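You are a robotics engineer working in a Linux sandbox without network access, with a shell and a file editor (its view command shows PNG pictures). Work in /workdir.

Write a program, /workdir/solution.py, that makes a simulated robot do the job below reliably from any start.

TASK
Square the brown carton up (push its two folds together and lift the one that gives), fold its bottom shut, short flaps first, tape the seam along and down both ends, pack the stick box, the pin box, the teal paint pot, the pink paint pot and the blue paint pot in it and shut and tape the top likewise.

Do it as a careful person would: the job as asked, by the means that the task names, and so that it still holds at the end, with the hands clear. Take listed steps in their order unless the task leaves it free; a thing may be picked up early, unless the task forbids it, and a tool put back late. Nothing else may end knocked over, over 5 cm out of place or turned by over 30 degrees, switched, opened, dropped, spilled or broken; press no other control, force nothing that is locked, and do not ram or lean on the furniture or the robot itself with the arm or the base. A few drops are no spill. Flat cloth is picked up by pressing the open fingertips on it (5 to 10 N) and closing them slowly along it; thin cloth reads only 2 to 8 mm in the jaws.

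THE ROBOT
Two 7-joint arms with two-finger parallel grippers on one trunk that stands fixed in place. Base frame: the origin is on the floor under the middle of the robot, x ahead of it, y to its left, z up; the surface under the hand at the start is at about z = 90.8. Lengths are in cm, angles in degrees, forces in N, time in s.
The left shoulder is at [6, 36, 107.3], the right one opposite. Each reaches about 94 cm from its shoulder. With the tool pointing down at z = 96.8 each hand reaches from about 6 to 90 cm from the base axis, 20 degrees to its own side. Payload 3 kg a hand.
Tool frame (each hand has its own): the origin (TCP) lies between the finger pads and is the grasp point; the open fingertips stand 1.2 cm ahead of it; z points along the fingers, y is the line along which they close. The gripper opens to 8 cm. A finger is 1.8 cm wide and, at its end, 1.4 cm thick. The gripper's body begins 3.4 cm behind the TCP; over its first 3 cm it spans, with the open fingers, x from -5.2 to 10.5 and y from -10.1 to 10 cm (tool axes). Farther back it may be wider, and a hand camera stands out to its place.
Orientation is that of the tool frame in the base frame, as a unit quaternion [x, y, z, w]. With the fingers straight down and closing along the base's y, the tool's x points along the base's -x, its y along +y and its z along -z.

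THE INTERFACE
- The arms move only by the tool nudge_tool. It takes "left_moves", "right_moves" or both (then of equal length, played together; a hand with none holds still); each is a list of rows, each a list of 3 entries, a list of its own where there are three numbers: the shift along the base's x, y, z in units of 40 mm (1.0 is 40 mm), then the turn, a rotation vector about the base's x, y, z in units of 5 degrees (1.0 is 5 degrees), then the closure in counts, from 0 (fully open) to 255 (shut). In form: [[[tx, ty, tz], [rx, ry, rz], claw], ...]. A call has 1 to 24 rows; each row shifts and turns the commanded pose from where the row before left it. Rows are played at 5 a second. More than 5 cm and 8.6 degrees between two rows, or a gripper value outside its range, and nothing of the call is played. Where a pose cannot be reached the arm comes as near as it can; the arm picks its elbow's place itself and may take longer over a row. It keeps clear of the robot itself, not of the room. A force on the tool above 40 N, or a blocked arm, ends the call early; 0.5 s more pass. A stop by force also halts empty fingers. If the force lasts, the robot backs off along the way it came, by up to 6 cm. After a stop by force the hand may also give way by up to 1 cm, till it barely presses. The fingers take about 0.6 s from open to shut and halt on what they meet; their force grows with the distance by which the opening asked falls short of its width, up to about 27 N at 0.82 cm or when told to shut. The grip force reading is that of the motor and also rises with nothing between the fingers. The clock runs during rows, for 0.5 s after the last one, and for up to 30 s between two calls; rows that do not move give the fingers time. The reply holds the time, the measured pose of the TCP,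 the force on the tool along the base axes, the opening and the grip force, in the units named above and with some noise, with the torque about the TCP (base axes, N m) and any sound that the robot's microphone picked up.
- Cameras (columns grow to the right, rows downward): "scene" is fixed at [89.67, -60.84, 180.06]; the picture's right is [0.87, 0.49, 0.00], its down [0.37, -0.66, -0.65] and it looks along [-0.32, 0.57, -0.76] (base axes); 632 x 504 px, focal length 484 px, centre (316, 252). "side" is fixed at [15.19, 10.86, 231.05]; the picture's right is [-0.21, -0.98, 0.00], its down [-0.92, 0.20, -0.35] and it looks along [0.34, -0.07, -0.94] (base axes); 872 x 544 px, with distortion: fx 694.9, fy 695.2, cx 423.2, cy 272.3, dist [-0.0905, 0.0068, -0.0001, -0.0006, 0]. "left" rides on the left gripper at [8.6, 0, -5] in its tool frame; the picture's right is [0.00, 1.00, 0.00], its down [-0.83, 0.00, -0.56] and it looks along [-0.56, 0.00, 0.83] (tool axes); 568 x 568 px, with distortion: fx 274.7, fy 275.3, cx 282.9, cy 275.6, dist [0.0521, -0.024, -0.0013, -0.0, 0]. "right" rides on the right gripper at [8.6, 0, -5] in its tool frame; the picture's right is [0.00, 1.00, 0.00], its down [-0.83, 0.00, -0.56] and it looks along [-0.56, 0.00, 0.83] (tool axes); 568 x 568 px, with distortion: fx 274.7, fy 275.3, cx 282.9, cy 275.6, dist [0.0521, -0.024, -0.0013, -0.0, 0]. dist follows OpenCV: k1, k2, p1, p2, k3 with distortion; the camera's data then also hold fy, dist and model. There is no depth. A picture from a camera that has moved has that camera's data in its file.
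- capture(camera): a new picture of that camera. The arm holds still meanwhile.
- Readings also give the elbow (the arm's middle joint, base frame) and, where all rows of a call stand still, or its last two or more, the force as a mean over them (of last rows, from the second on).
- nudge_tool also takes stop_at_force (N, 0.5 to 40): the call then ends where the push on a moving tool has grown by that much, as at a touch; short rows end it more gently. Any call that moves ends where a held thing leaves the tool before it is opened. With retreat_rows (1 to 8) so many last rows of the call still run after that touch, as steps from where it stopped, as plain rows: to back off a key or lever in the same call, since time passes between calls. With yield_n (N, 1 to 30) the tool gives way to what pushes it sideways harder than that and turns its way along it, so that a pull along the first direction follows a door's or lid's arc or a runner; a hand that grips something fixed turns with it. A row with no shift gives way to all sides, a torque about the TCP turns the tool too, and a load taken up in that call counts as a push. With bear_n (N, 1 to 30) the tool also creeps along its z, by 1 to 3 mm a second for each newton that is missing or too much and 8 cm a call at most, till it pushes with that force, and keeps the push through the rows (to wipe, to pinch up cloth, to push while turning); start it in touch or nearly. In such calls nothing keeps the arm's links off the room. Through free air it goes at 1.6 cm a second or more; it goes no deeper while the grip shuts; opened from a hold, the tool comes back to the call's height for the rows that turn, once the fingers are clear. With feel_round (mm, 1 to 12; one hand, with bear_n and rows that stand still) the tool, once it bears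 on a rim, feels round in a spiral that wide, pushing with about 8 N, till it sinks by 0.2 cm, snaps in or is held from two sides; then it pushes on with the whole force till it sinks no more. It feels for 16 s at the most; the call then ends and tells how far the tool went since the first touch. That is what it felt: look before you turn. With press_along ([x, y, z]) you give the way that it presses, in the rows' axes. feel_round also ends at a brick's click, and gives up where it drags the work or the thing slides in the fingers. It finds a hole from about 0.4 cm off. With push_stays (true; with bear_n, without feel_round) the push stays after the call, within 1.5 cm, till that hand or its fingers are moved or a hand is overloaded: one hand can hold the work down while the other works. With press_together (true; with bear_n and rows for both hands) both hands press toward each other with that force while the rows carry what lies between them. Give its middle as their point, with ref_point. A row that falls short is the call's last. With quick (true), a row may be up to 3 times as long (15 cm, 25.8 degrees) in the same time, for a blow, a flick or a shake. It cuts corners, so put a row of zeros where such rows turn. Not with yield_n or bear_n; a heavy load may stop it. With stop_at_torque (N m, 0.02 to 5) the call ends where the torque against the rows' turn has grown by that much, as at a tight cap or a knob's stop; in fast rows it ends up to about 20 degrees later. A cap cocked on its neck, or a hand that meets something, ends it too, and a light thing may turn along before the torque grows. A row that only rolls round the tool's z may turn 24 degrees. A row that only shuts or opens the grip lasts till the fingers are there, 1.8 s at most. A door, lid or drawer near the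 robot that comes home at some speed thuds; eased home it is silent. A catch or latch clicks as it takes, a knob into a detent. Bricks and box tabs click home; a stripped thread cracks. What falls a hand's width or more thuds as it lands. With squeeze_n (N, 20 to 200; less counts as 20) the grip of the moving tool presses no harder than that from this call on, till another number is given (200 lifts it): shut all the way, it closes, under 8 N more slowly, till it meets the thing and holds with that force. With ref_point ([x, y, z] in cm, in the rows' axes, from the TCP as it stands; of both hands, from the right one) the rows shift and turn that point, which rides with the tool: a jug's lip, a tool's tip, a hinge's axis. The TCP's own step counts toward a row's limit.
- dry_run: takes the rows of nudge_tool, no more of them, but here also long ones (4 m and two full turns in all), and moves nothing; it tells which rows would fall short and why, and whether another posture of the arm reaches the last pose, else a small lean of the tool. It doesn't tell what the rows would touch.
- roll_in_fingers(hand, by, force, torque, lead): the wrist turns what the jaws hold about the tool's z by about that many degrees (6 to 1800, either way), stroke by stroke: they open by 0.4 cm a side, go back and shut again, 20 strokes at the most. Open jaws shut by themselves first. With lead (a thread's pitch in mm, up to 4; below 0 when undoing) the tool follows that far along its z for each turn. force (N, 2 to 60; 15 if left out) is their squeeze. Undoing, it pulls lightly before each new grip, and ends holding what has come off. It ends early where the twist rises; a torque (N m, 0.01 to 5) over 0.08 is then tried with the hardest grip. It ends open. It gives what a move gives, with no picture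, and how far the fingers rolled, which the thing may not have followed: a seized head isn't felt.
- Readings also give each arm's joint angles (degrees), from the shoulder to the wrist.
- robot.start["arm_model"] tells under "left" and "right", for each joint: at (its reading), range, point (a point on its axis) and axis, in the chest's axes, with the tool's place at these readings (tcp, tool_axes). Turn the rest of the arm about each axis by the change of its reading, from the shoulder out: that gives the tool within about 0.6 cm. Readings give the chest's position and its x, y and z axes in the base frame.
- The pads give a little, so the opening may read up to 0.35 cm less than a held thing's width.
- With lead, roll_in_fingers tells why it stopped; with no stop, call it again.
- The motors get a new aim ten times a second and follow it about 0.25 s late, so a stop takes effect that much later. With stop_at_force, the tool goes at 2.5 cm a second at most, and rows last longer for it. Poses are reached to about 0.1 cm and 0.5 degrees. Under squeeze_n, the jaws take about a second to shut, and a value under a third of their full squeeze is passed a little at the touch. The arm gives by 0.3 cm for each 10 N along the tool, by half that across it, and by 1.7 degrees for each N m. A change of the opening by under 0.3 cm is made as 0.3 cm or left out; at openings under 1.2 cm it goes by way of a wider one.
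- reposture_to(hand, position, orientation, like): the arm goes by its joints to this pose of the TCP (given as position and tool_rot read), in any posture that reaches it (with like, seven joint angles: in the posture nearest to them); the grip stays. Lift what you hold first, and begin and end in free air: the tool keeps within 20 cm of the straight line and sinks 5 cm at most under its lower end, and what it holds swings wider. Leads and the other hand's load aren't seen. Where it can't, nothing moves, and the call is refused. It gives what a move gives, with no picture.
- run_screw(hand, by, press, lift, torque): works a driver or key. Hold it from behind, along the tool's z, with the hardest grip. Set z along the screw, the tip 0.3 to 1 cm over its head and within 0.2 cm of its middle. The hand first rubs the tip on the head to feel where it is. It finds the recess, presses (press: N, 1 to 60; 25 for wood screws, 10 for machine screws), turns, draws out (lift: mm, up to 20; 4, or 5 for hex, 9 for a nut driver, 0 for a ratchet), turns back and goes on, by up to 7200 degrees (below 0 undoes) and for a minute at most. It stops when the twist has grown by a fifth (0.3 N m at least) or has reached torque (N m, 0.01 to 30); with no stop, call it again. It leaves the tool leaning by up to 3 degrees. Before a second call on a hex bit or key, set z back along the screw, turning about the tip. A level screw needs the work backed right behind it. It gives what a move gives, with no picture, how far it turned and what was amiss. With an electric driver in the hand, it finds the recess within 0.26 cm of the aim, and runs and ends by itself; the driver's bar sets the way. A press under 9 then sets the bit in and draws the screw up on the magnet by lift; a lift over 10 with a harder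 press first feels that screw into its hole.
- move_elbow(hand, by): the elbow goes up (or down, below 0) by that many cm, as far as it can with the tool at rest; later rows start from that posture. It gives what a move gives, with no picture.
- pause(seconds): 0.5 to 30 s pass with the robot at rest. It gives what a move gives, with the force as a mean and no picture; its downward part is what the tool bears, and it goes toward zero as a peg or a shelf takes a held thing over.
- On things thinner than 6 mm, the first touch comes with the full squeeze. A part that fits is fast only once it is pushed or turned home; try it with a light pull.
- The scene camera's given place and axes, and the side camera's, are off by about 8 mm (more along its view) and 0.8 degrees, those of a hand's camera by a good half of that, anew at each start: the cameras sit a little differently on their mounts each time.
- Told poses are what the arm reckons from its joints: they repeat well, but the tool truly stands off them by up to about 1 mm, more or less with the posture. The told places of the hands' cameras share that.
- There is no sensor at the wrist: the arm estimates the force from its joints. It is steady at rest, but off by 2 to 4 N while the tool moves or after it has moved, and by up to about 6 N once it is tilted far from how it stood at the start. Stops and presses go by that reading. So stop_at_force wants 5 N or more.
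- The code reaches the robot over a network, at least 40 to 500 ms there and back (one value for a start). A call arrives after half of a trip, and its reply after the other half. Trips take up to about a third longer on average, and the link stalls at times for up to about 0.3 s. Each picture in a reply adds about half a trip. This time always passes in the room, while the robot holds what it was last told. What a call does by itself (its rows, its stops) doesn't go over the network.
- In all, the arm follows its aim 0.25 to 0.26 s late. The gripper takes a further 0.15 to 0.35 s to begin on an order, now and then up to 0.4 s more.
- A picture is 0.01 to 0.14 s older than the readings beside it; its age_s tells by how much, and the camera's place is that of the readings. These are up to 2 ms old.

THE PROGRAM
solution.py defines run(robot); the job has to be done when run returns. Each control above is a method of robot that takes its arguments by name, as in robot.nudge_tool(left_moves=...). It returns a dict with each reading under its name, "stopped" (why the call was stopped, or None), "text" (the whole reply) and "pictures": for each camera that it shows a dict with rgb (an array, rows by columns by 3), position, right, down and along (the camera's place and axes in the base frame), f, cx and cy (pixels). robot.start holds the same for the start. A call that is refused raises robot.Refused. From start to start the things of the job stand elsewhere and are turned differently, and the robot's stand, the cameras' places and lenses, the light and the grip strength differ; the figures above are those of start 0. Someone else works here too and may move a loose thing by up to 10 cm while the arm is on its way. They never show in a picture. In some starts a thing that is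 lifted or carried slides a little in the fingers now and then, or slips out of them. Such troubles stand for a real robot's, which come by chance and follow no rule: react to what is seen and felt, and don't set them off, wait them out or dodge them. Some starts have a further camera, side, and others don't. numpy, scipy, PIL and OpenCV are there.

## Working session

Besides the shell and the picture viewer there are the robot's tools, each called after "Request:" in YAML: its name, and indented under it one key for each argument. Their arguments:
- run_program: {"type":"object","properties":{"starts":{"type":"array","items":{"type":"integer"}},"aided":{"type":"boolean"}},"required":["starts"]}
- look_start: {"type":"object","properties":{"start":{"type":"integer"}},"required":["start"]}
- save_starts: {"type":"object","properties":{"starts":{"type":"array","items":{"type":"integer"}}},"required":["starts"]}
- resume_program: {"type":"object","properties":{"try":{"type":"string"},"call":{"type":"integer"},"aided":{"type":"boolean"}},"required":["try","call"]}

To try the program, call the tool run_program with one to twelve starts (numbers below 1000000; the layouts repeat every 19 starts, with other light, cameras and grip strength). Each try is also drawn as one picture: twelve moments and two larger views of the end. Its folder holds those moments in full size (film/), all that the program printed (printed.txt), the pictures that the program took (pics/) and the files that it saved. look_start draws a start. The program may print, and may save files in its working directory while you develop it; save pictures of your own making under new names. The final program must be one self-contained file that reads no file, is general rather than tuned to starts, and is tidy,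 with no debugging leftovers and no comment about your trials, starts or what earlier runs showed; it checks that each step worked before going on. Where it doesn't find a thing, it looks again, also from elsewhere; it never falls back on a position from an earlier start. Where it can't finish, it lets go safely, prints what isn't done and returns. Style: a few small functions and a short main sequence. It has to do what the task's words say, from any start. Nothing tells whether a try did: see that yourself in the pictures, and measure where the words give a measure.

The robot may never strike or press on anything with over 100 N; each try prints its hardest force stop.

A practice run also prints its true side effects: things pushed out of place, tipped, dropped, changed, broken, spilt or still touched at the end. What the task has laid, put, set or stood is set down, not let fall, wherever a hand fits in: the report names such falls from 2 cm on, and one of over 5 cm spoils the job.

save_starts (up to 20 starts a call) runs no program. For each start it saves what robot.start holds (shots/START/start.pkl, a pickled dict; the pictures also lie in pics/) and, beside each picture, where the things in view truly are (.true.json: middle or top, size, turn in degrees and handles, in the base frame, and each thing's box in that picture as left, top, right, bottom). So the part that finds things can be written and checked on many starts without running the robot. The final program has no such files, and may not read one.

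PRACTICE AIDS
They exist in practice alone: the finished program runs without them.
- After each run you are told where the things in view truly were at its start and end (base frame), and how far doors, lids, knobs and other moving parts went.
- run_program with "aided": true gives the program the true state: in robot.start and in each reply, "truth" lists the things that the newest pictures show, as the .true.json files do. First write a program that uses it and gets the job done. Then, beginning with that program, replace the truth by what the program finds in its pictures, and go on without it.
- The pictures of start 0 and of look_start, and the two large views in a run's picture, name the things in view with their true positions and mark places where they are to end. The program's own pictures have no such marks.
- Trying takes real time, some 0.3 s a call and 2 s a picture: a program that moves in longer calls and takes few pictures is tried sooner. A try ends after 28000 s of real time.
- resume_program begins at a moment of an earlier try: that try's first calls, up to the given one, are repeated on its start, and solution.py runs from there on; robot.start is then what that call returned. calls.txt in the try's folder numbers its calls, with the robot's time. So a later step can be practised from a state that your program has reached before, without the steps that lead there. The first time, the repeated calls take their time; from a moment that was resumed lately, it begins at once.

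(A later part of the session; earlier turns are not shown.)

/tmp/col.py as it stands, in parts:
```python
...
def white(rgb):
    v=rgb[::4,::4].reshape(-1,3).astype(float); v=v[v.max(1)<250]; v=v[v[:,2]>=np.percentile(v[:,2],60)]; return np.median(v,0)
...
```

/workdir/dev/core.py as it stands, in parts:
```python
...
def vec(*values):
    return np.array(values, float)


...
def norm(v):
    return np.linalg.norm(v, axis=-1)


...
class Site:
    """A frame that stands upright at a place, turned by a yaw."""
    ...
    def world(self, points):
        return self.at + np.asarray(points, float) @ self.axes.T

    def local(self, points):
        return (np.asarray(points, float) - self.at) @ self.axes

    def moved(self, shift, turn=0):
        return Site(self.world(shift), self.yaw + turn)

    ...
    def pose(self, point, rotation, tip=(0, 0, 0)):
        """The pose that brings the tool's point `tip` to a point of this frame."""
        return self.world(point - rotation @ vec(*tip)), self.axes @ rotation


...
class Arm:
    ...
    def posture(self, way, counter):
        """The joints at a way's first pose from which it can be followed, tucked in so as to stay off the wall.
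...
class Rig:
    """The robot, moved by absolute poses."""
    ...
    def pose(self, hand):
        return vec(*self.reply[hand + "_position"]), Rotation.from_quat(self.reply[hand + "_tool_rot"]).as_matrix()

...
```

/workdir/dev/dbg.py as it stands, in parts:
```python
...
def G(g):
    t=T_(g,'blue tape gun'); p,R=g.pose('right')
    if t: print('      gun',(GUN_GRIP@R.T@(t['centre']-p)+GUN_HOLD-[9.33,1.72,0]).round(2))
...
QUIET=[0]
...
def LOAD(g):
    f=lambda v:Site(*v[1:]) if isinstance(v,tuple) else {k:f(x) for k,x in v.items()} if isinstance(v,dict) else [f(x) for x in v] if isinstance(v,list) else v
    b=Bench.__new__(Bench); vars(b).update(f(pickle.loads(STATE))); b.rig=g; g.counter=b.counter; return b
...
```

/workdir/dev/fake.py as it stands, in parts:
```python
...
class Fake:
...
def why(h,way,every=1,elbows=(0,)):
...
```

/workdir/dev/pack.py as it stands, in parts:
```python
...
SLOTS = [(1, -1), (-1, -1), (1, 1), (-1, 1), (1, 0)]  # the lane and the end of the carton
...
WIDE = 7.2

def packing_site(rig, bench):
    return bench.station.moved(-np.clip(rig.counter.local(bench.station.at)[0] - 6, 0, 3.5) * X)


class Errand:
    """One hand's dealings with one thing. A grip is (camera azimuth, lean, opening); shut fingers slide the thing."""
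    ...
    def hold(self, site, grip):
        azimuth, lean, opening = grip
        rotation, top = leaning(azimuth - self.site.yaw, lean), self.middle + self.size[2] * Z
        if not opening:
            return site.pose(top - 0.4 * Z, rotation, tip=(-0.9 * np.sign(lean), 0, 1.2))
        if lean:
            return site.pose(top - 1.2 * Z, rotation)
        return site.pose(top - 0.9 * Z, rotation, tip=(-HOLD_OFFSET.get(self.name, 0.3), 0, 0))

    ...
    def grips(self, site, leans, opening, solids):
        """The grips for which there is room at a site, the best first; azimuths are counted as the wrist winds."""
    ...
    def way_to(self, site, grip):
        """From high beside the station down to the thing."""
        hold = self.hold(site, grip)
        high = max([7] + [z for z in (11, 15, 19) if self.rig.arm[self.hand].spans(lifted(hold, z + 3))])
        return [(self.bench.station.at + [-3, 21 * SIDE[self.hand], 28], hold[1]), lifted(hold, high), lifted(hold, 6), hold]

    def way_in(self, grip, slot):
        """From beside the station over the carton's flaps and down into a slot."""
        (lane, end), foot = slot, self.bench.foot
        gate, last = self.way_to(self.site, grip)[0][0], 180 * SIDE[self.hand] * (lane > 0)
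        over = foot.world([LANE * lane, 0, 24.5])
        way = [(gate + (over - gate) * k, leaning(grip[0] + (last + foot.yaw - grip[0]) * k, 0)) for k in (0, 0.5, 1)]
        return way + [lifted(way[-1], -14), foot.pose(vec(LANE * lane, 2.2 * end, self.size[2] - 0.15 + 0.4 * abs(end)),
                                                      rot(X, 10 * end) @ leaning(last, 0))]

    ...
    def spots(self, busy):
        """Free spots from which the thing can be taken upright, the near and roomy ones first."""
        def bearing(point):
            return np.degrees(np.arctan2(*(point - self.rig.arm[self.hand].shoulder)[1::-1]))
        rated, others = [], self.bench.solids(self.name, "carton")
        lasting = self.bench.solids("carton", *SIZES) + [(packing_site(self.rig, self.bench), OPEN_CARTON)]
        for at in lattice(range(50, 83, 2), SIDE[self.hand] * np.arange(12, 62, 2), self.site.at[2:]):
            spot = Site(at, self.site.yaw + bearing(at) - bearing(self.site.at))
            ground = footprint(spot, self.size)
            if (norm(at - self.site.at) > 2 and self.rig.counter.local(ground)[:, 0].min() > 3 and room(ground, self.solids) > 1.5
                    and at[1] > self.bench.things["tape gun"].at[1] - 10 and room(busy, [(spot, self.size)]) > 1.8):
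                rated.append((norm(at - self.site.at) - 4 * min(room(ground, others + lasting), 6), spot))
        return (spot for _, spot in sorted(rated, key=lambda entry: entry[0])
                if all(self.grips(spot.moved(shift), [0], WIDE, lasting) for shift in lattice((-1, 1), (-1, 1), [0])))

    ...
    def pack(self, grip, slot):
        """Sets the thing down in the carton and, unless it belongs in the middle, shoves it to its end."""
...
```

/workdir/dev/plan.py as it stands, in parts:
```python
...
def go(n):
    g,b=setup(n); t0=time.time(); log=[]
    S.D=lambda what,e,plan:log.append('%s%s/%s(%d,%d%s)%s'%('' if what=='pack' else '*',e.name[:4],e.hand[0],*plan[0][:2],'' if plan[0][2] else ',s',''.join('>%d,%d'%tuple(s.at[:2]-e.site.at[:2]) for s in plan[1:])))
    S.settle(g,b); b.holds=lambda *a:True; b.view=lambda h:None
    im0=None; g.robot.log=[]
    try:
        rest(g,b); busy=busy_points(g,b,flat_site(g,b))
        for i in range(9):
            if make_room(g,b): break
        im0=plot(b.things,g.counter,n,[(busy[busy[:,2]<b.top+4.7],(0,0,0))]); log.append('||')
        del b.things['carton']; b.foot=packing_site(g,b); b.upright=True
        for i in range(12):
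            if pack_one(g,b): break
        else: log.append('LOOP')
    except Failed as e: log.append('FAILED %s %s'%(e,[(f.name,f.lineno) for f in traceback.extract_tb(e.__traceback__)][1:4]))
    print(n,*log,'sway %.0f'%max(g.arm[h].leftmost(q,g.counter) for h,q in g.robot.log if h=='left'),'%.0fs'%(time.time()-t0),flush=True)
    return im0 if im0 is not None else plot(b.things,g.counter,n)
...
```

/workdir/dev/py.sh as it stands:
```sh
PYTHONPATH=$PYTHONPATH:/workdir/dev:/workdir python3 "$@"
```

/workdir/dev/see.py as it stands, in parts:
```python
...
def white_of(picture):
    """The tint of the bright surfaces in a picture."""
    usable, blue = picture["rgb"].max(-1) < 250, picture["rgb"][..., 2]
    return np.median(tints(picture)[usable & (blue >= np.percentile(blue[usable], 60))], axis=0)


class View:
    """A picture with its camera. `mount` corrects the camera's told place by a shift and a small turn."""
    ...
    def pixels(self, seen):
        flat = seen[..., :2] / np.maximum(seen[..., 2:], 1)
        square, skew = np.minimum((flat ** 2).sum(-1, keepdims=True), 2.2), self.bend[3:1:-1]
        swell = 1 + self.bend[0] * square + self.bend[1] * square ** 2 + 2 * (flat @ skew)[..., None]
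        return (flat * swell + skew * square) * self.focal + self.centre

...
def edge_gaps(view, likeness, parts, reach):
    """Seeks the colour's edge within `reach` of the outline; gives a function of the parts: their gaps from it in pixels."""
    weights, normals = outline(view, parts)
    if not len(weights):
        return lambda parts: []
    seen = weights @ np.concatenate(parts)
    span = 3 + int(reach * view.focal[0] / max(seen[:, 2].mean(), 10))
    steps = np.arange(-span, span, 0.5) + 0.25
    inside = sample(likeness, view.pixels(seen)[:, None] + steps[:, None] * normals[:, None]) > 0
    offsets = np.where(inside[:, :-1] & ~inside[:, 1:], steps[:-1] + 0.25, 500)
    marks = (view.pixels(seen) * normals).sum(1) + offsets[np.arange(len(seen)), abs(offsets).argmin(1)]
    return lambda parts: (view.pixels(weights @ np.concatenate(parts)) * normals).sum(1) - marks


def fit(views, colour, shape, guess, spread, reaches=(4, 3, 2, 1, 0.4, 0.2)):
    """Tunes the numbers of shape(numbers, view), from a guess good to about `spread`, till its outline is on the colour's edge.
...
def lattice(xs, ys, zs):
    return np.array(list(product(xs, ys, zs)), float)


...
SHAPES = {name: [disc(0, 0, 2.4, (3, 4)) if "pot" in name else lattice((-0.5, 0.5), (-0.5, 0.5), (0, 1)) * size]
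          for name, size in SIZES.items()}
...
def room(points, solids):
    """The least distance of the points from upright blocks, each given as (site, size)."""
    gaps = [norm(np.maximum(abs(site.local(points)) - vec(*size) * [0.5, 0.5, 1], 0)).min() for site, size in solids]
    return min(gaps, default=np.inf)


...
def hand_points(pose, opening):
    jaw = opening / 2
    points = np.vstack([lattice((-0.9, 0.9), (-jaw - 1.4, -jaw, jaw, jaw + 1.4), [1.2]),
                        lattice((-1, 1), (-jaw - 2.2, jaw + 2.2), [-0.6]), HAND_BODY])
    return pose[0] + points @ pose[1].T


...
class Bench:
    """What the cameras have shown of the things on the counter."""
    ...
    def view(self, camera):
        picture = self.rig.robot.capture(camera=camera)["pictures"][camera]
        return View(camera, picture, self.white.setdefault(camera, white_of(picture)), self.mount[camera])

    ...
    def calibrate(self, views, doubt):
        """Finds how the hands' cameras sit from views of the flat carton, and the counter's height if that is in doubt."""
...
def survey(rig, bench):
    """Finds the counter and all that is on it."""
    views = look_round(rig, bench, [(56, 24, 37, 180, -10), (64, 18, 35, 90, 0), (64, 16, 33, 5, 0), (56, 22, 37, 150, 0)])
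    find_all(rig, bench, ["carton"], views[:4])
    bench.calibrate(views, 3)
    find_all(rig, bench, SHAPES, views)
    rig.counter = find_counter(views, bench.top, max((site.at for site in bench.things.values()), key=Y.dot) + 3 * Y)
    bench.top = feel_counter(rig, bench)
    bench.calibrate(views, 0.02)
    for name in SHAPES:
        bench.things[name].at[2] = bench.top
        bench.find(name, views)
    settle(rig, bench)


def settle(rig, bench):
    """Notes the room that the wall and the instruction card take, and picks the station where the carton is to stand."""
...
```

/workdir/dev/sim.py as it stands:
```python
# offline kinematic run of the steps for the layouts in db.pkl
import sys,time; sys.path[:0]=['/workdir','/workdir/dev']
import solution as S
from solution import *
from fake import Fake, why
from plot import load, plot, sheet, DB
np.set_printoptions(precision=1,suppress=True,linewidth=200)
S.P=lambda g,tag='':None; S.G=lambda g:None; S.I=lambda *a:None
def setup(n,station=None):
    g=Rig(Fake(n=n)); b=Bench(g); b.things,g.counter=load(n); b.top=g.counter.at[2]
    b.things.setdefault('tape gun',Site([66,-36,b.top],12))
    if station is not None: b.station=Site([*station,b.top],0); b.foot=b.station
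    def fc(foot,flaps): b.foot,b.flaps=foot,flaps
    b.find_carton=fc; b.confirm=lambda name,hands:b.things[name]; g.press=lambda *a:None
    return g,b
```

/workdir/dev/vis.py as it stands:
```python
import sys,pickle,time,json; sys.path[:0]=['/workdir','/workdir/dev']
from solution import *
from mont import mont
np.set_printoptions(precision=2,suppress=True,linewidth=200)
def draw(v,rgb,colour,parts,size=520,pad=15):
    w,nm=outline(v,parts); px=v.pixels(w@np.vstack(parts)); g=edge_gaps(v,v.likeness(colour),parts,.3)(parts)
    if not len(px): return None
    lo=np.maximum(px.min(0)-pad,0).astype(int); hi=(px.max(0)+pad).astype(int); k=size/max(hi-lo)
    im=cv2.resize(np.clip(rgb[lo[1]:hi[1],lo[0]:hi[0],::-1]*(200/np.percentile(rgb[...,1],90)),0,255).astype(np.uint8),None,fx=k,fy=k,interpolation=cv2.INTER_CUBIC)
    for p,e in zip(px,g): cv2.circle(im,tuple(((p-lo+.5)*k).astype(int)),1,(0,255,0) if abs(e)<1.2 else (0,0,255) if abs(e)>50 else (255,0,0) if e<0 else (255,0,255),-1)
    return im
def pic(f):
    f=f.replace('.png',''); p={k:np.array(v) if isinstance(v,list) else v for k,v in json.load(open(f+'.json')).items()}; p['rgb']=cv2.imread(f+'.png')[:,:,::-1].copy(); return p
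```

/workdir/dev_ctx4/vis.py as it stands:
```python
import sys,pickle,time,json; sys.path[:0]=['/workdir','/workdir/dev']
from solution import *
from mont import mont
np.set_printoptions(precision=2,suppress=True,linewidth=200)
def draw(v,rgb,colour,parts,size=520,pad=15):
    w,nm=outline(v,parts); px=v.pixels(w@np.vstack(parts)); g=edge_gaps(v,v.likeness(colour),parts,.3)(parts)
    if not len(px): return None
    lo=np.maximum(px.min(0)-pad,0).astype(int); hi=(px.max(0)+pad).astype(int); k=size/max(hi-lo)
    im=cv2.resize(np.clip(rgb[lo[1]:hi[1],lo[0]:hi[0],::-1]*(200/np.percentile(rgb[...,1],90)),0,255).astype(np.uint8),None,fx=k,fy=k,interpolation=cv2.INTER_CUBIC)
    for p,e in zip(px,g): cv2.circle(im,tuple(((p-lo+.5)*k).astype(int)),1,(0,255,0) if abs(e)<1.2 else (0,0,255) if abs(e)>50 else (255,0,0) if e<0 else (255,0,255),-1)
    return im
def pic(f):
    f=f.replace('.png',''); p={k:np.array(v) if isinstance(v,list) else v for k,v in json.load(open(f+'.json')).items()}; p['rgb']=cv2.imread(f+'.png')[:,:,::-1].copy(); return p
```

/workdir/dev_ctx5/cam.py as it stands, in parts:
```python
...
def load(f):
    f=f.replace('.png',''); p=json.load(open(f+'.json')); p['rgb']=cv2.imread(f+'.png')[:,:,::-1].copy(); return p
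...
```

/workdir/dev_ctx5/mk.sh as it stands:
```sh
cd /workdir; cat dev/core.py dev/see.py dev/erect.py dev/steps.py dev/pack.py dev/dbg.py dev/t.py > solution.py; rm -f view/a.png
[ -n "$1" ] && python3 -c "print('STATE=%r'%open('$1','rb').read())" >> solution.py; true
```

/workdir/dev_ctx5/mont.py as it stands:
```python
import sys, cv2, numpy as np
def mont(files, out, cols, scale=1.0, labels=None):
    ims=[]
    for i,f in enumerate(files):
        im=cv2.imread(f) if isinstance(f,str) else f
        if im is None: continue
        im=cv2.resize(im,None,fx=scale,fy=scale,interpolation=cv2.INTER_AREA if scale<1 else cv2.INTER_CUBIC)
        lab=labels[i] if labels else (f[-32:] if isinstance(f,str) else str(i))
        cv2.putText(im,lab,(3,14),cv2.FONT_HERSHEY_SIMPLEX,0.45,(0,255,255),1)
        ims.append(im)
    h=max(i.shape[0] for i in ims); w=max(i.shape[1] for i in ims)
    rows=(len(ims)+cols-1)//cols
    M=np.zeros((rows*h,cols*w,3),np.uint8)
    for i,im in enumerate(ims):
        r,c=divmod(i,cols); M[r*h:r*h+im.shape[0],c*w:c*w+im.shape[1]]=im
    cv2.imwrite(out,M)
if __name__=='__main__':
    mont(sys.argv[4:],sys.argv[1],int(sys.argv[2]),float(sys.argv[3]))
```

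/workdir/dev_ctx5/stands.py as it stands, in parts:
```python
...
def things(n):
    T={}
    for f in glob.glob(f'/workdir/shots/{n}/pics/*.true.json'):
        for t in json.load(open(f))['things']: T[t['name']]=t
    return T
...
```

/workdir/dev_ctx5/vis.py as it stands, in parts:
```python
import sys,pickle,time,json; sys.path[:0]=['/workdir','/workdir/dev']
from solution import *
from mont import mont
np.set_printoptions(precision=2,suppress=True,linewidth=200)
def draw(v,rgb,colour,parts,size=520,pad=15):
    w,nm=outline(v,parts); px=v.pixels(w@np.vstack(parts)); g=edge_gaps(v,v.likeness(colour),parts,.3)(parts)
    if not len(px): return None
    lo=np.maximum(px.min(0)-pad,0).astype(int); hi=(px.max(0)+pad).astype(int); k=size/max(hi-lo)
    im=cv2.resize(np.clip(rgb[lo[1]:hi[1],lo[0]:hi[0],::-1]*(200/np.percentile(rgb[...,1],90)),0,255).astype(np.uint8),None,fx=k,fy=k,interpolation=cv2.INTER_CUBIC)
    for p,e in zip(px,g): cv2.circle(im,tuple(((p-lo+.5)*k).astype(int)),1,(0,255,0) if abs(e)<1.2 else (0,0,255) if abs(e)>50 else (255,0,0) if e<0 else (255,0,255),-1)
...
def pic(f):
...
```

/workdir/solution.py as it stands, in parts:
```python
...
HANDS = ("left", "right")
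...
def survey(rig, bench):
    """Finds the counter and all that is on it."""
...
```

Request:
resume_program:
  try: "056_start29"
  call: 179
  aided: true

```text
start 29: the program ran to its end; ended at 597 s after 52 calls; force stops 0; side effects: none; picture: runs/057_start29/film.png
truly, at the start (base frame, cm): brown carton middle [67.0, 8.3, 90.6], turned -80.0 degrees; stick box middle [86.8, 45.0, 91.8], turned 30.0 degrees; brown carton inside top [62.6, 7.5, 99.3], turned -80.0 degrees; pin box middle [70.5, 34.5, 92.2], turned -56.0 degrees; teal paint pot middle [56.8, 49.8, 92.4], turned -87.0 degrees; pink paint pot middle [57.3, 30.1, 92.4], turned -28.0 degrees; blue paint pot middle [64.2, -32.6, 92.4], turned -161.0 degrees; brown carton back bottom flap middle [60.7, -10.0, 91.6], turned to 0.0 degrees (shut 90.0, open 0.0); brown carton back wall middle [69.9, -8.4, 91.6], turned to 178.0 degrees (shut 90.0, open 0.0); brown carton back top flap middle [79.1, -6.8, 91.6], turned to 0.0 degrees (shut 90.0, open 0.0); brown carton front bottom flap middle [57.8, 6.7, 90.6], turned to 0.0 degrees (shut 90.0, open 0.0); brown carton left bottom flap middle [57.5, 10.2, 91.3], turned to 0.0 degrees (shut 90.0, open 0.0); brown carton left wall middle [66.4, 11.8, 91.3], turned to 2.0 degrees (shut 90.0, open 0.0); brown carton front top flap middle [76.2, 9.9, 90.6], turned to 0.0 degrees (shut 90.0, open 0.0); brown carton left top flap middle [75.3, 13.3, 91.3], turned to 0.0 degrees (shut 90.0, open 0.0); blue tape gun middle [85.0, -28.1, 93.3], turned 17.0 degrees
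truly, at the end (base frame, cm): brown carton middle [54.4, 1.3, 95.6], turned 90.0 degrees; stick box middle [86.8, 45.0, 91.8], turned 30.0 degrees; brown carton inside top [63.0, 1.2, 91.2], turned 90.0 degrees; pin box middle [70.5, 34.5, 92.2], turned -56.0 degrees; teal paint pot middle [56.8, 49.8, 92.4], turned -87.0 degrees; pink paint pot middle [59.4, -7.9, 93.1], turned -30.0 degrees; blue paint pot middle [66.1, -7.9, 93.1], turned 33.0 degrees; brown carton right wall middle [63.1, 13.6, 95.7], turned to 88.8 degrees (shut 90.0, open 0.0); brown carton right top flap middle [63.1, 13.6, 104.6], turned to -0.0 degrees (shut 90.0, open 0.0); brown carton left top flap middle [63.0, -10.8, 104.6], turned to 0.0 degrees (shut 90.0, open 0.0); wide side unit top drawer middle [74.2, 24.5, 74.4], slid to 0.0 (shut 0.0, open 40.0); brown carton right bottom flap middle [63.2, 9.2, 91.0], turned to 89.9 degrees (shut 90.0, open 0.0); brown carton front top flap middle [53.9, 1.3, 105.0], turned to -6.4 degrees (shut 90.0, open 0.0); brown carton back top flap middle [72.2, 1.5, 105.0], turned to -6.2 degrees (shut 90.0, open 0.0); brown carton left wall middle [63.0, -10.8, 95.6], turned to 88.8 degrees (shut 90.0, open 0.0); brown carton back wall middle [71.7, 1.5, 95.7], turned to 91.2 degrees (shut 90.0, open 0.0)
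truly, parts that move: brown carton back bottom flap turns from 90 (shut) to 0 (open) degrees: 0 at the start, -0.3 to 90.3 on the way, 90.2 at the end; brown carton back wall turns from 90 (shut) to 0 (open) degrees: 178 at the start, 90.8 to 178 on the way, 91.2 at the end; brown carton back top flap turns from 90 (shut) to 0 (open) degrees: 0 at the start, -6.2 to 2.3 on the way, -6.2 at the end; brown carton front bottom flap turns from 90 (shut) to 0 (open) degrees: 0 at the start, -0.5 to 90.3 on the way, 90.2 at the end; brown carton left bottom flap turns from 90 (shut) to 0 (open) degrees: 0 at the start, 0 to 93.6 on the way, 89.9 at the end; brown carton left wall turns from 90 (shut) to 0 (open) degrees: 2 at the start, 2 to 89.2 on the way, 88.8 at the end; brown carton front top flap turns from 90 (shut) to 0 (open) degrees: 0 at the start, -6.4 to 2.4 on the way, -6.4 at the end; brown carton left top flap turns from 90 (shut) to 0 (open) degrees: 0 at the start, 0 to 0 on the way, 0 at the end
  pack blue paint pot right [ 64. -33.] grip [0. 0. 7.]
  see blue paint pot [ 64.  -32.6  16.4] 0.77 err [-0.18 -0.  ]
took blue paint pot 480.7 btf=-6 ftf=-6 (54.4, 1.3, 95.6, 90.0, 90) [0.7, -0.5, -0.4] [0.0, 1.8, -0.2] 7.97 4.79 
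in 501.9 btf=-6 ftf=-6 (54.4, 1.3, 95.6, 90.0, 90) [2.1, 0.7, -2.1] [-1.4, 1.1, 0.1] 7.97 4.79 
       blue paint pot [ 3.  -2.5  2.6] 31.0 7
behind 511.5 btf=-6 ftf=-6 (54.4, 1.3, 95.6, 90.0, 90) [1.0, 0.3, -1.6] [1.5, 2.0, 0.4] 7.97 0.0 
pushed 520.6 btf=-6 ftf=-6 (54.4, 1.3, 95.6, 90.0, 90) [1.1, 0.4, -1.4] [-1.0, 1.8, 0.2] 7.97 8.0 
       blue paint pot [ 3.1 -9.3  2.7] 33.0 0
  see standing [63.   1.4 -0.4 91.2  4.5 -6. ] 0.77 true [63.1  1.3] 180.0 88.8
== saved p0 529.1
  pack pink paint pot left [57. 30.] grip [0. 0. 7.]
  see pink paint pot [57.8 30.1  5.5] 0.68 err [ 0.47 -0.03]
took pink paint pot 545.5 ftf=-6 (54.4, 1.3, 95.6, 90.0, 90) [1.1, 0.0, -0.7] [0.8, 1.9, 0.8] 4.74 8.0 
in 561.3 ftf=-6 (54.4, 1.3, 95.6, 90.0, 90) [0.7, 0.4, -0.3] [-0.6, 1.4, -0.1] 4.74 8.0 
       pink paint pot [-3.6 -2.7  2.6] -30.0 7
behind 571.1 ftf=-6 (54.4, 1.3, 95.6, 90.0, 90) [1.2, 1.8, 0.3] [0.6, 0.5, 0.2] 0.0 8.0 
pushed 580.5 ftf=-6 (54.4, 1.3, 95.6, 90.0, 90) [1.6, 0.2, -1.5] [0.1, 1.0, -1.7] 8.0 8.0 
       pink paint pot [-3.6 -9.4  2.7] -30.0 0
  see standing [63.   1.4 -0.3 91.2  4.4 -5.9] 0.80 true [63.1  1.3] 180.0 88.8
== saved p1 590.5
  pack pin box left [70. 34.] grip [123.   0.   7.]
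  see pin box None 0.55 
FAILED the pin box isn't where it was [('main', 1209), ('pack_one', 1153), ('pack', 1056)]
 596.1 btf=-6 ftf=-6 (54.4, 1.3, 95.6, 90.0, 90) [1.0, 0.0, 1.2] [1.8, 0.9, 0.2] 8.0 8.0 
 l p [69.87, 35.07, 99.07] aim [69.92 35.05 99.06] T [0.08, 0.17, 0.0] q [4, 20, -4, 103, 1, 56, -57]
 r p [59.0, -16.78, 128.4] aim [ 59.   -16.77 128.36] T [-0.15, 0.4, -0.12] q [18, -5, 0, 96, 5, 78, -27]
```

View /workdir/view/a.png

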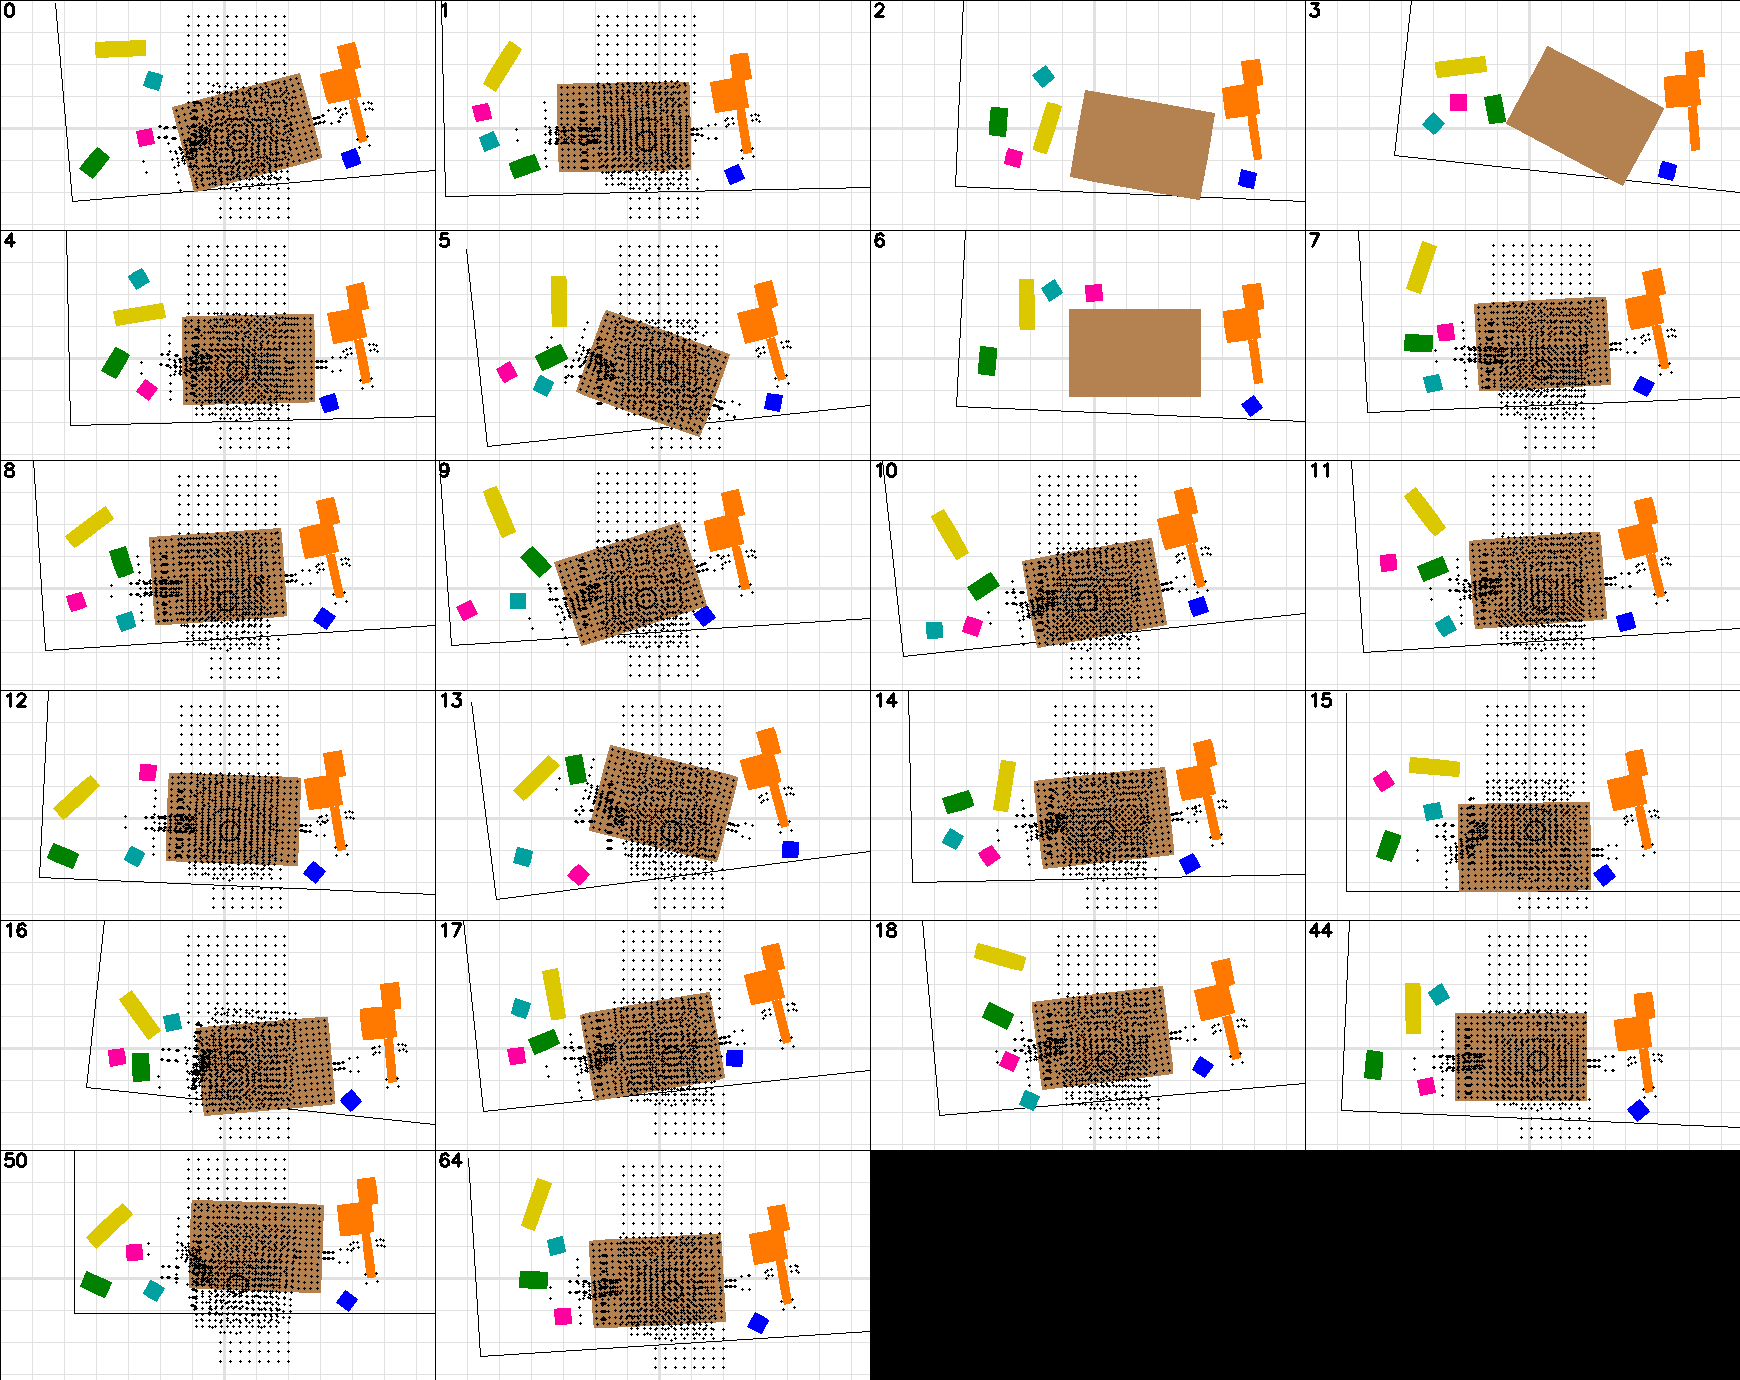

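```bash
cd /workdir && cat > /tmp/a.py <<'EOF'
from vis import *
from fake import Fake
import glob
g=Rig(Fake(n=29)); b=LOAD(g); print(b.mount,b.top)
fs=sorted(glob.glob('runs/057_start29/pics/*.png')); print([f[-12:] for f in fs]); ims=[]
for f,name,at in ((fs[-1],'pin box',(70.5,34.5,-56)),(fs[-5],'pink paint pot',(57.3,30.1,0))):
    p=pic(f); v=View('left',p,b.white['left'],b.mount['left'])
    sh=lambda n,v:[v.local(Site([*n[:2],b.top],n[2]).world(q)) for q in SHAPES[name]]
    n,s=fit([v],name,sh,vec(*at),vec(8,8,40)); print(n,s); ims+=[draw(v,p['rgb'],name,sh(k,v),380,25) for k in (at,n)]
mont(ims,'view/a.png',4)
EOF
sh dev/py.sh /tmp/a.py
```

```text
{'scene': array([0., 0., 0., 0., 0., 0.]), 'right': array([ 0.29, -0.23, -0.45,  0.64, -0.66,  0.14]), 'left': array([-0.16,  0.24,  0.09, -0.04,  0.29,  0.29]), 'side': array([0., 0., 0., 0., 0., 0.])} 90.35937524819421
['21_right.png', '24_right.png', '43_right.png', '247_left.png', '48_right.png', '252_left.png', '269_left.png', '273_left.png', '74_right.png', '278_left.png']
[ 70.5   34.71 -55.74] 0.4857142857142857
[57.77 30.09  7.37] 0.6666666666666666
```

View /workdir/view/a.png

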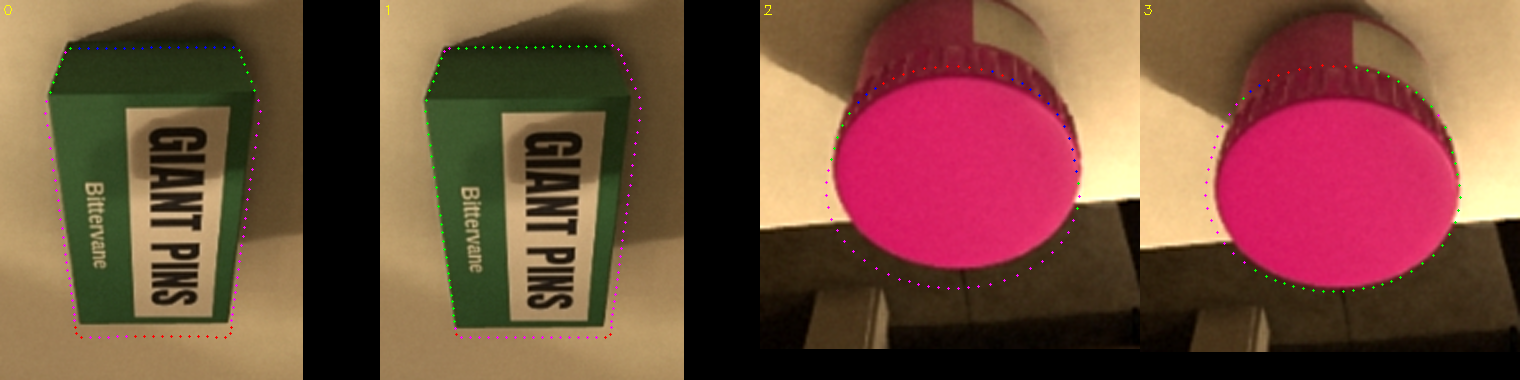

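```bash
cd /workdir && cat > /tmp/a.py <<'EOF'
from vis import *
import glob
ims=[]
for d in sorted(glob.glob('runs/050_*'))[:7]+['runs/054_start29']:
    for h in HANDS:
        ps=[pic(f) for f in sorted(glob.glob(d+'/pics/*%s.png'%h))[1:5]]
        m=np.max([View(h,p,0,np.zeros(6)).light for p in ps],axis=0)
        ims.append(cv2.cvtColor(np.uint8(np.clip(m,0,1)*255)[330:450,90:480],cv2.COLOR_GRAY2BGR)); ims[-1][m[330:450,90:480]<.3,2]=160
cv2.imwrite('view/a.png',np.vstack([np.hstack(ims[i:i+4]) for i in range(0,16,4)]))
d=pickle.load(open(sorted(glob.glob('runs/050_*'))[0]+'/survey.pkl','rb')); print(type(d),len(d),[type(x) for x in d][:4], glob.glob('runs/05[0-3]_*'))
EOF
sh dev/py.sh /tmp/a.py; tail -12 runs/050_start19/solution.py
```

```text
<class 'tuple'> 2 [<class 'list'>, <class 'dict'>] ['runs/050_start21', 'runs/050_start22', 'runs/050_start24', 'runs/050_start34', 'runs/050_start23', 'runs/050_start31', 'runs/050_start19', 'runs/050_start28', 'runs/050_start27', 'runs/050_start25', 'runs/050_start20', 'runs/050_start26']
            g.both([[(vec(x,y*SIDE[h],z),leaning((az+k)*SIDE[h],0)) for h in HANDS]])
        for h in HANDS:
            r=g.robot.capture(camera=h); D.append((h,r['pictures'][h],r.get('truth',[])))
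    T={t['name']:t for d in D for t in d[2]}
    pickle.dump((D,T),open('survey.pkl','wb'))
    c=T['brown carton']; S=Site(c['centre'][:2]+[c['foot_top_z'][0]],c['yaw']+90)
    g.opening['left']=0
    g.both([[(S.world([0,-8,10]),leaning(90,0)),(vec(56,-35,128),leaning(-90,0))]])
    for y in (-8,9):
        g.move(left=[(S.world([0,y,4]),leaning(90,0))])
        g.shift('left',-3*Z,step=.12,touch=6); print(y,round(g.pose('left')[0][2]-S.at[2],2),g.force('left'))
        g.shift('left',2*Z)
```

View /workdir/view/a.png

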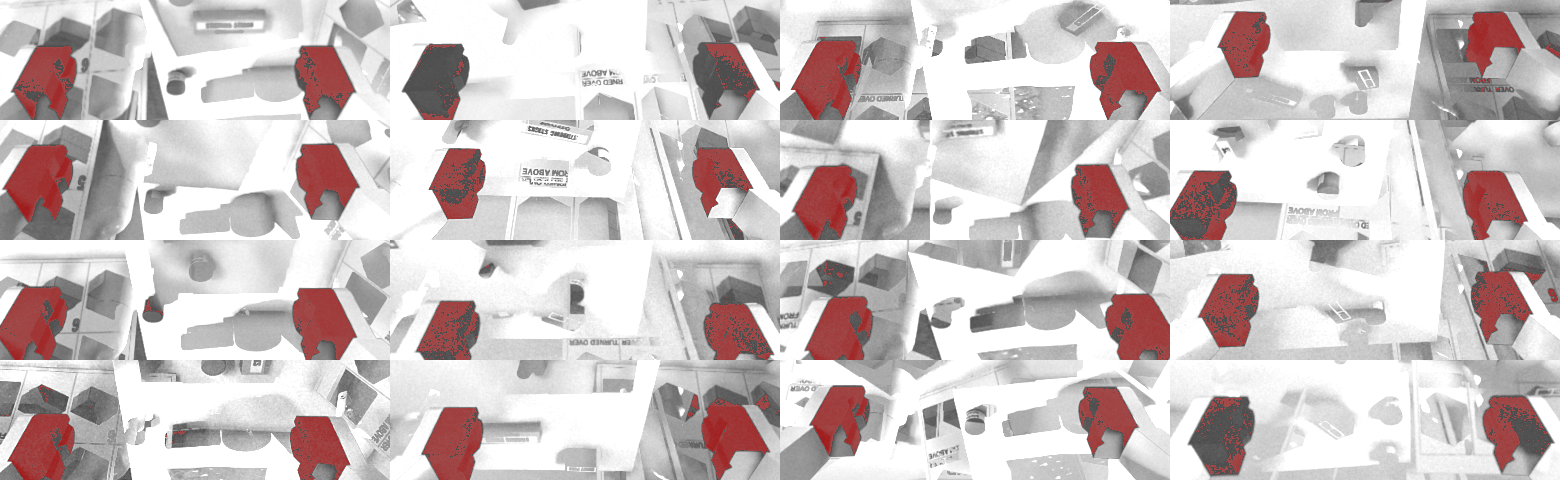

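```bash
cd /workdir && cat > /tmp/a.py <<'EOF'
from vis import *
import glob,copy
from fake import Fake
QUIET[0]=1
CAM=np.array([[0,1,0],[-.83,0,-.56],[-.56,0,.83]]).T; CAM/=norm(CAM.T)
def pads(views,h):
    v=copy.copy([v for v in views if v.camera==h][0]); m=np.max([v.light for v in views if v.camera==h],axis=0); v.camera='x'; v.likeness=lambda c:.42-cv2.blur(m,(3,3))
    sh=lambda n,v:[(lattice((-.85,.85),(4*s,4.9*s),(-.7,1.15))-[8.6,0,-5])@CAM+n for s in (1,-1)]
    n,s=fit([v],0,sh,np.zeros(3),vec(1,1,1),(1,1,.5,.3,.1)); return n,s,draw(v,np.uint8(np.clip(m,0,1)*255)[...,None].repeat(3,2),0,sh(n,v),390)
ims=[];E=[]
for d in sorted(glob.glob('runs/050_*')):
    if '27' in d: continue
    D,T=pickle.load(open(d+'/survey.pkl','rb')); g=Rig(Fake(n=6)); b=Bench(g); c=T['brown carton']; b.top=c['foot_top_z'][0]
    b.things['carton']=Site([*c['centre'][:2],b.top],c['yaw']+90)
    views=[View(h,p,b.white.setdefault(h,white_of(p)),b.mount[h]) for h,p,_ in D]
    b.calibrate(views,.02)
    for h in HANDS:
        n,s,im=pads(views,h); ims.append(im); m=b.mount[h]; e=n-m[:3]-np.cross(np.radians(m[3:]),vec(-8.6,0,5.3)@CAM); E.append(e)
        print(d[-2:],h[0],n,'%.2f'%s,e,end='   ')
    print()
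print(np.mean(E,0),np.std(E,0))
mont(ims[:8],'view/a.png',4)
EOF
sh dev/py.sh /tmp/a.py
```

```text
19 l [-0.28  0.1   0.16] 0.57 [ 0.19 -0.33  0.06]   19 r [-0.06 -0.05 -0.15] 0.55 [ 0.01 -0.09  0.05]   
20 l [ 0.06 -0.22 -0.37] 0.61 [ 0.14 -0.3   0.23]   20 r [ 0.24 -0.15  0.14] 0.19 [-0.05  0.89 -0.81]   
21 l [-0.27 -0.44 -0.33] 0.42 [ 0.22  0.05 -0.33]   21 r [ 0.22 -0.12  0.34] 0.55 [-0.13  0.22  0.17]   
22 l [-0.34  0.2   0.25] 0.54 [ 0.11 -0.31  0.11]   22 r [-0.46  0.15 -0.23] 0.53 [ 0.08 -0.15  0.23]   
23 l [-0.19  0.28  0.29] 0.28 [0.7  0.09 0.69]   23 r [ 0.29  0.55 -0.14] 0.56 [-0.02 -0.06  0.16]   
24 l [ 0.29 -0.22 -0.6 ] 0.20 [ 0.06 -0.56  0.04]   24 r [ 0.09 -0.2   0.31] 0.52 [-0.03 -0.18  0.52]   
25 l [-0.42  0.45  0.21] 0.63 [ 0.28 -0.25  0.25]   25 r [ 0.36  0.14 -0.01] 0.54 [-0.02 -0.01  0.13]   
26 l [ 0.33 -0.12  0.55] 0.57 [ 0.25 -0.1  -0.23]   26 r [-0.08 -0.07 -0.48] 0.56 [ 0.08 -0.11  0.17]   
28 l [-0.06  0.09 -0.  ] 0.50 [ 0.2   0.01 -0.22]   28 r [-0.04 -0.19  0.52] 0.36 [-0.39  0.46  0.57]   
31 l [-0.24  0.43  0.48] 0.32 [0.64 0.43 1.13]   31 r [0.02 0.35 0.09] 0.43 [-0.45  0.4   1.15]   
34 l [ 0.17 -0.25  0.95] 0.54 [ 0.26 -0.16 -0.02]   34 r [-0.02  0.08 -0.  ] 0.14 [ 0.57  0.05 -0.11]   
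[ 0.12 -0.    0.18] [0.27 0.32 0.43]
```

View /workdir/view/a.png

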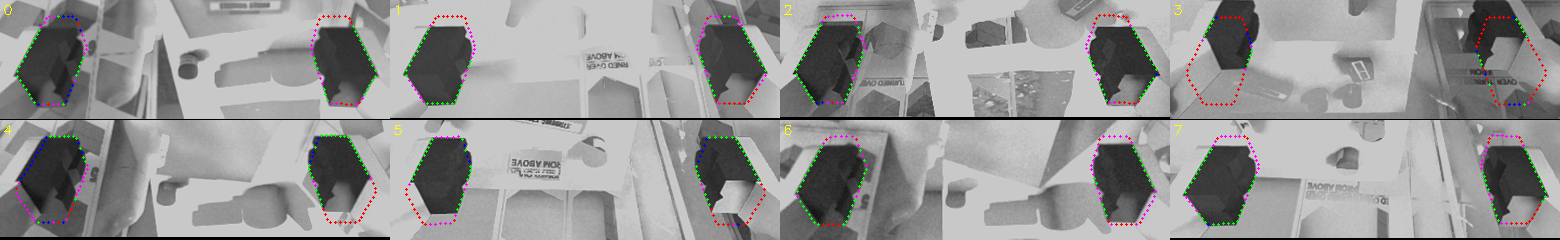

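```bash
cd /workdir && python3 - <<'EOF'
s=open('dev/core.py').read()
s=s.replace("< 70.5","< 71.4")
open('dev/core.py','w').write(s)
s=open('dev/see.py').read()
s=s.replace("""    marks = (view.pixels(seen) * normals).sum(1) + offsets[np.arange(len(seen)), abs(offsets).argmin(1)]
    return lambda parts: (view.pixels(weights @ np.concatenate(parts)) * normals).sum(1) - marks
""","""    marks = (view.pixels(seen) * normals).sum(1) + offsets[np.arange(len(seen)), abs(offsets).argmin(1)]
    scale = np.clip(seen[:, 2] / 30, 0.3, 1)  # a pixel counts for less close up
    return lambda parts: ((view.pixels(weights @ np.concatenate(parts)) * normals).sum(1) - marks) * scale
""")
s=s.replace("(64, 16, 33, 5, 0), (56, 22, 37, 150, 0)])","(64, 16, 33, 5, 0), (56, 22, 37, 150, 0),\n                                    (64, 15, 13, 150, 0), (60, 22, 30, 130, 0)])")
open('dev/see.py','w').write(s)
s=open('dev/pack.py').read()
s=s.replace('''def packing_site(rig, bench):
    return bench.station.moved(-np.clip(rig.counter.local(bench.station.at)[0] - 6, 0, 3.5) * X)
''','''def packing_site(bench):
    return bench.station.moved(-3.5 * X)
''').replace("packing_site(self.rig, self.bench)","packing_site(self.bench)").replace("packing_site(rig, bench)","packing_site(bench)").replace("0, 24.5])","0, 23.5])").replace("way[-1], -14","way[-1], -13")
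s=s.replace('''        if not opening:
            return site.pose(top - 0.4 * Z,''','''        if not opening:
            inward = rotation[:, 2] * [1, 1, 0] * (lean > 40)
            return site.pose(top - 0.4 * Z - 0.8 * inward / max(abs(inward[1]), 3 / self.size[0]),''')
open('dev/pack.py','w').write(s)
EOF
sed -i 's/packing_site(g,b)/packing_site(b)/' dev/plan.py; sh dev/mk.sh runs/056_start29/open.pkl;  sh dev/py.sh dev/plan.py "[0,4,6,7,11,13,17,18,50]"
cat > /tmp/a.py <<'EOF'
from sim import *
for n,name,keep,leans,op in ((4,'teal paint pot',['stick box'],(30,46),WIDE),(13,'teal paint pot',['stick box'],[0],WIDE)):
    g,b=setup(n); settle(g,b); b.things={k:v for k,v in b.things.items() if k in (name,'tape gun',*keep)}; b.foot=packing_site(b)
    e=Errand(g,b,name,'left'); G=e.grips(e.site,leans,op,e.solids); print(n,e.site.at,g.counter.at,np.array(G)[:6,:2].tolist())
    way=e.way_to(e.site,G[0])+(e.way_in(G[0],SLOTS[2]) if n==13 else [])
    print([round(room(hand_points(p,7),e.solids),1) for p in way[:4]],g.arm['left'].posture(way,g.counter)); why('left',way,2,(0,))
EOF
sh dev/py.sh /tmp/a.py
```

```text
0 || blue/r(0,0) pink/l(0,0) *teal/l(180,-15)>-2,3 teal/l(0,0) *pin /l(135,30,s)>0,-4 *pin /l(135,15)>-2,-2 *pin /l(133,0)>-2,-2 pin /l(130,0) *stic/l(0,46,s)>-12,0 stic/l(91,0) sway -0 3s
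6 *pink/l(0,46)>-28,18 FAILED can't get at the teal paint pot [('make_room', 1135), ('park_one', 1101)] sway -4 1s
7 *teal/l(60,0)>-14,8 *pink/l(105,0)>13,6 || blue/r(0,0) teal/l(0,0) pink/l(0,0) pin /l(88,0) *stic/l(0,46,s)>-16,0 stic/l(-19,0) sway -2 2s
4 *pink/l(195,0)>-6,0 || blue/r(0,0) pink/l(0,0) pin /l(149,0) FAILED can't get at the teal paint pot [('pack_one', 1161), ('park_one', 1101)] sway -2 8s
13 || blue/r(0,0) pink/l(0,0) *teal/l(150,15)>2,0 *teal/l(150,15)>-2,-2 *teal/l(0,0)>-2,-2 teal/l(0,0) *pin /l(10,15)>-3,-4 pin /l(186,0) stic/l(135,0) sway -0 10s
17 *pin /l(107,0)>5,5 || blue/r(-90,0) teal/l(0,0) pink/l(150,0) pin /l(112,0) stic/l(10,0) sway -3 1s
18 *blue/r(0,0)>2,9 *pin /l(62,0)>3,3 || blue/r(-195,0) teal/l(150,0) pink/l(0,0) pin /l(64,0) *stic/l(0,46,s)>-16,0 stic/l(73,0) sway -2 2s
11 *teal/l(45,0)>-2,2 *pin /l(107,0)>0,5 || blue/r(0,0) teal/l(0,0) pink/l(225,0) pin /l(111,0) FAILED can't get at the stick box [('pack_one', 1161), ('park_one', 1101)] sway -4 17s
50 *teal/l(180,0)>0,34 *pink/l(-15,46)>-14,12 *cart/r(0,15,s)>-3,0 || blue/r(0,0) teal/l(0,0) pink/l(0,0) FAILED the arm was stopped: left out of reach [('pack_one', 1156), ('pack', 1074), ('shift', 221)] sway -3 2s
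4 [94.8 26.6 91.1] [49.  47.9 91.1] [[-30.0, 46.0]]
[np.float64(8.3), np.float64(4.3), np.float64(1.7), np.float64(0.9)] (None, inf)
13 [57.8 42.4 91.5] [44.6 50.8 91.5] [[-30.0, 0.0], [225.0, 0.0], [150.0, 0.0], [45.0, 0.0]]
[np.float64(8.4), np.float64(1.4), np.float64(1.4), np.float64(1.4)] (None, inf)
seed 0 0 -45 [  18    6    0   91    0   81 -191]
   fails at 1 [  18    6    0   91    0   81 -191]
```

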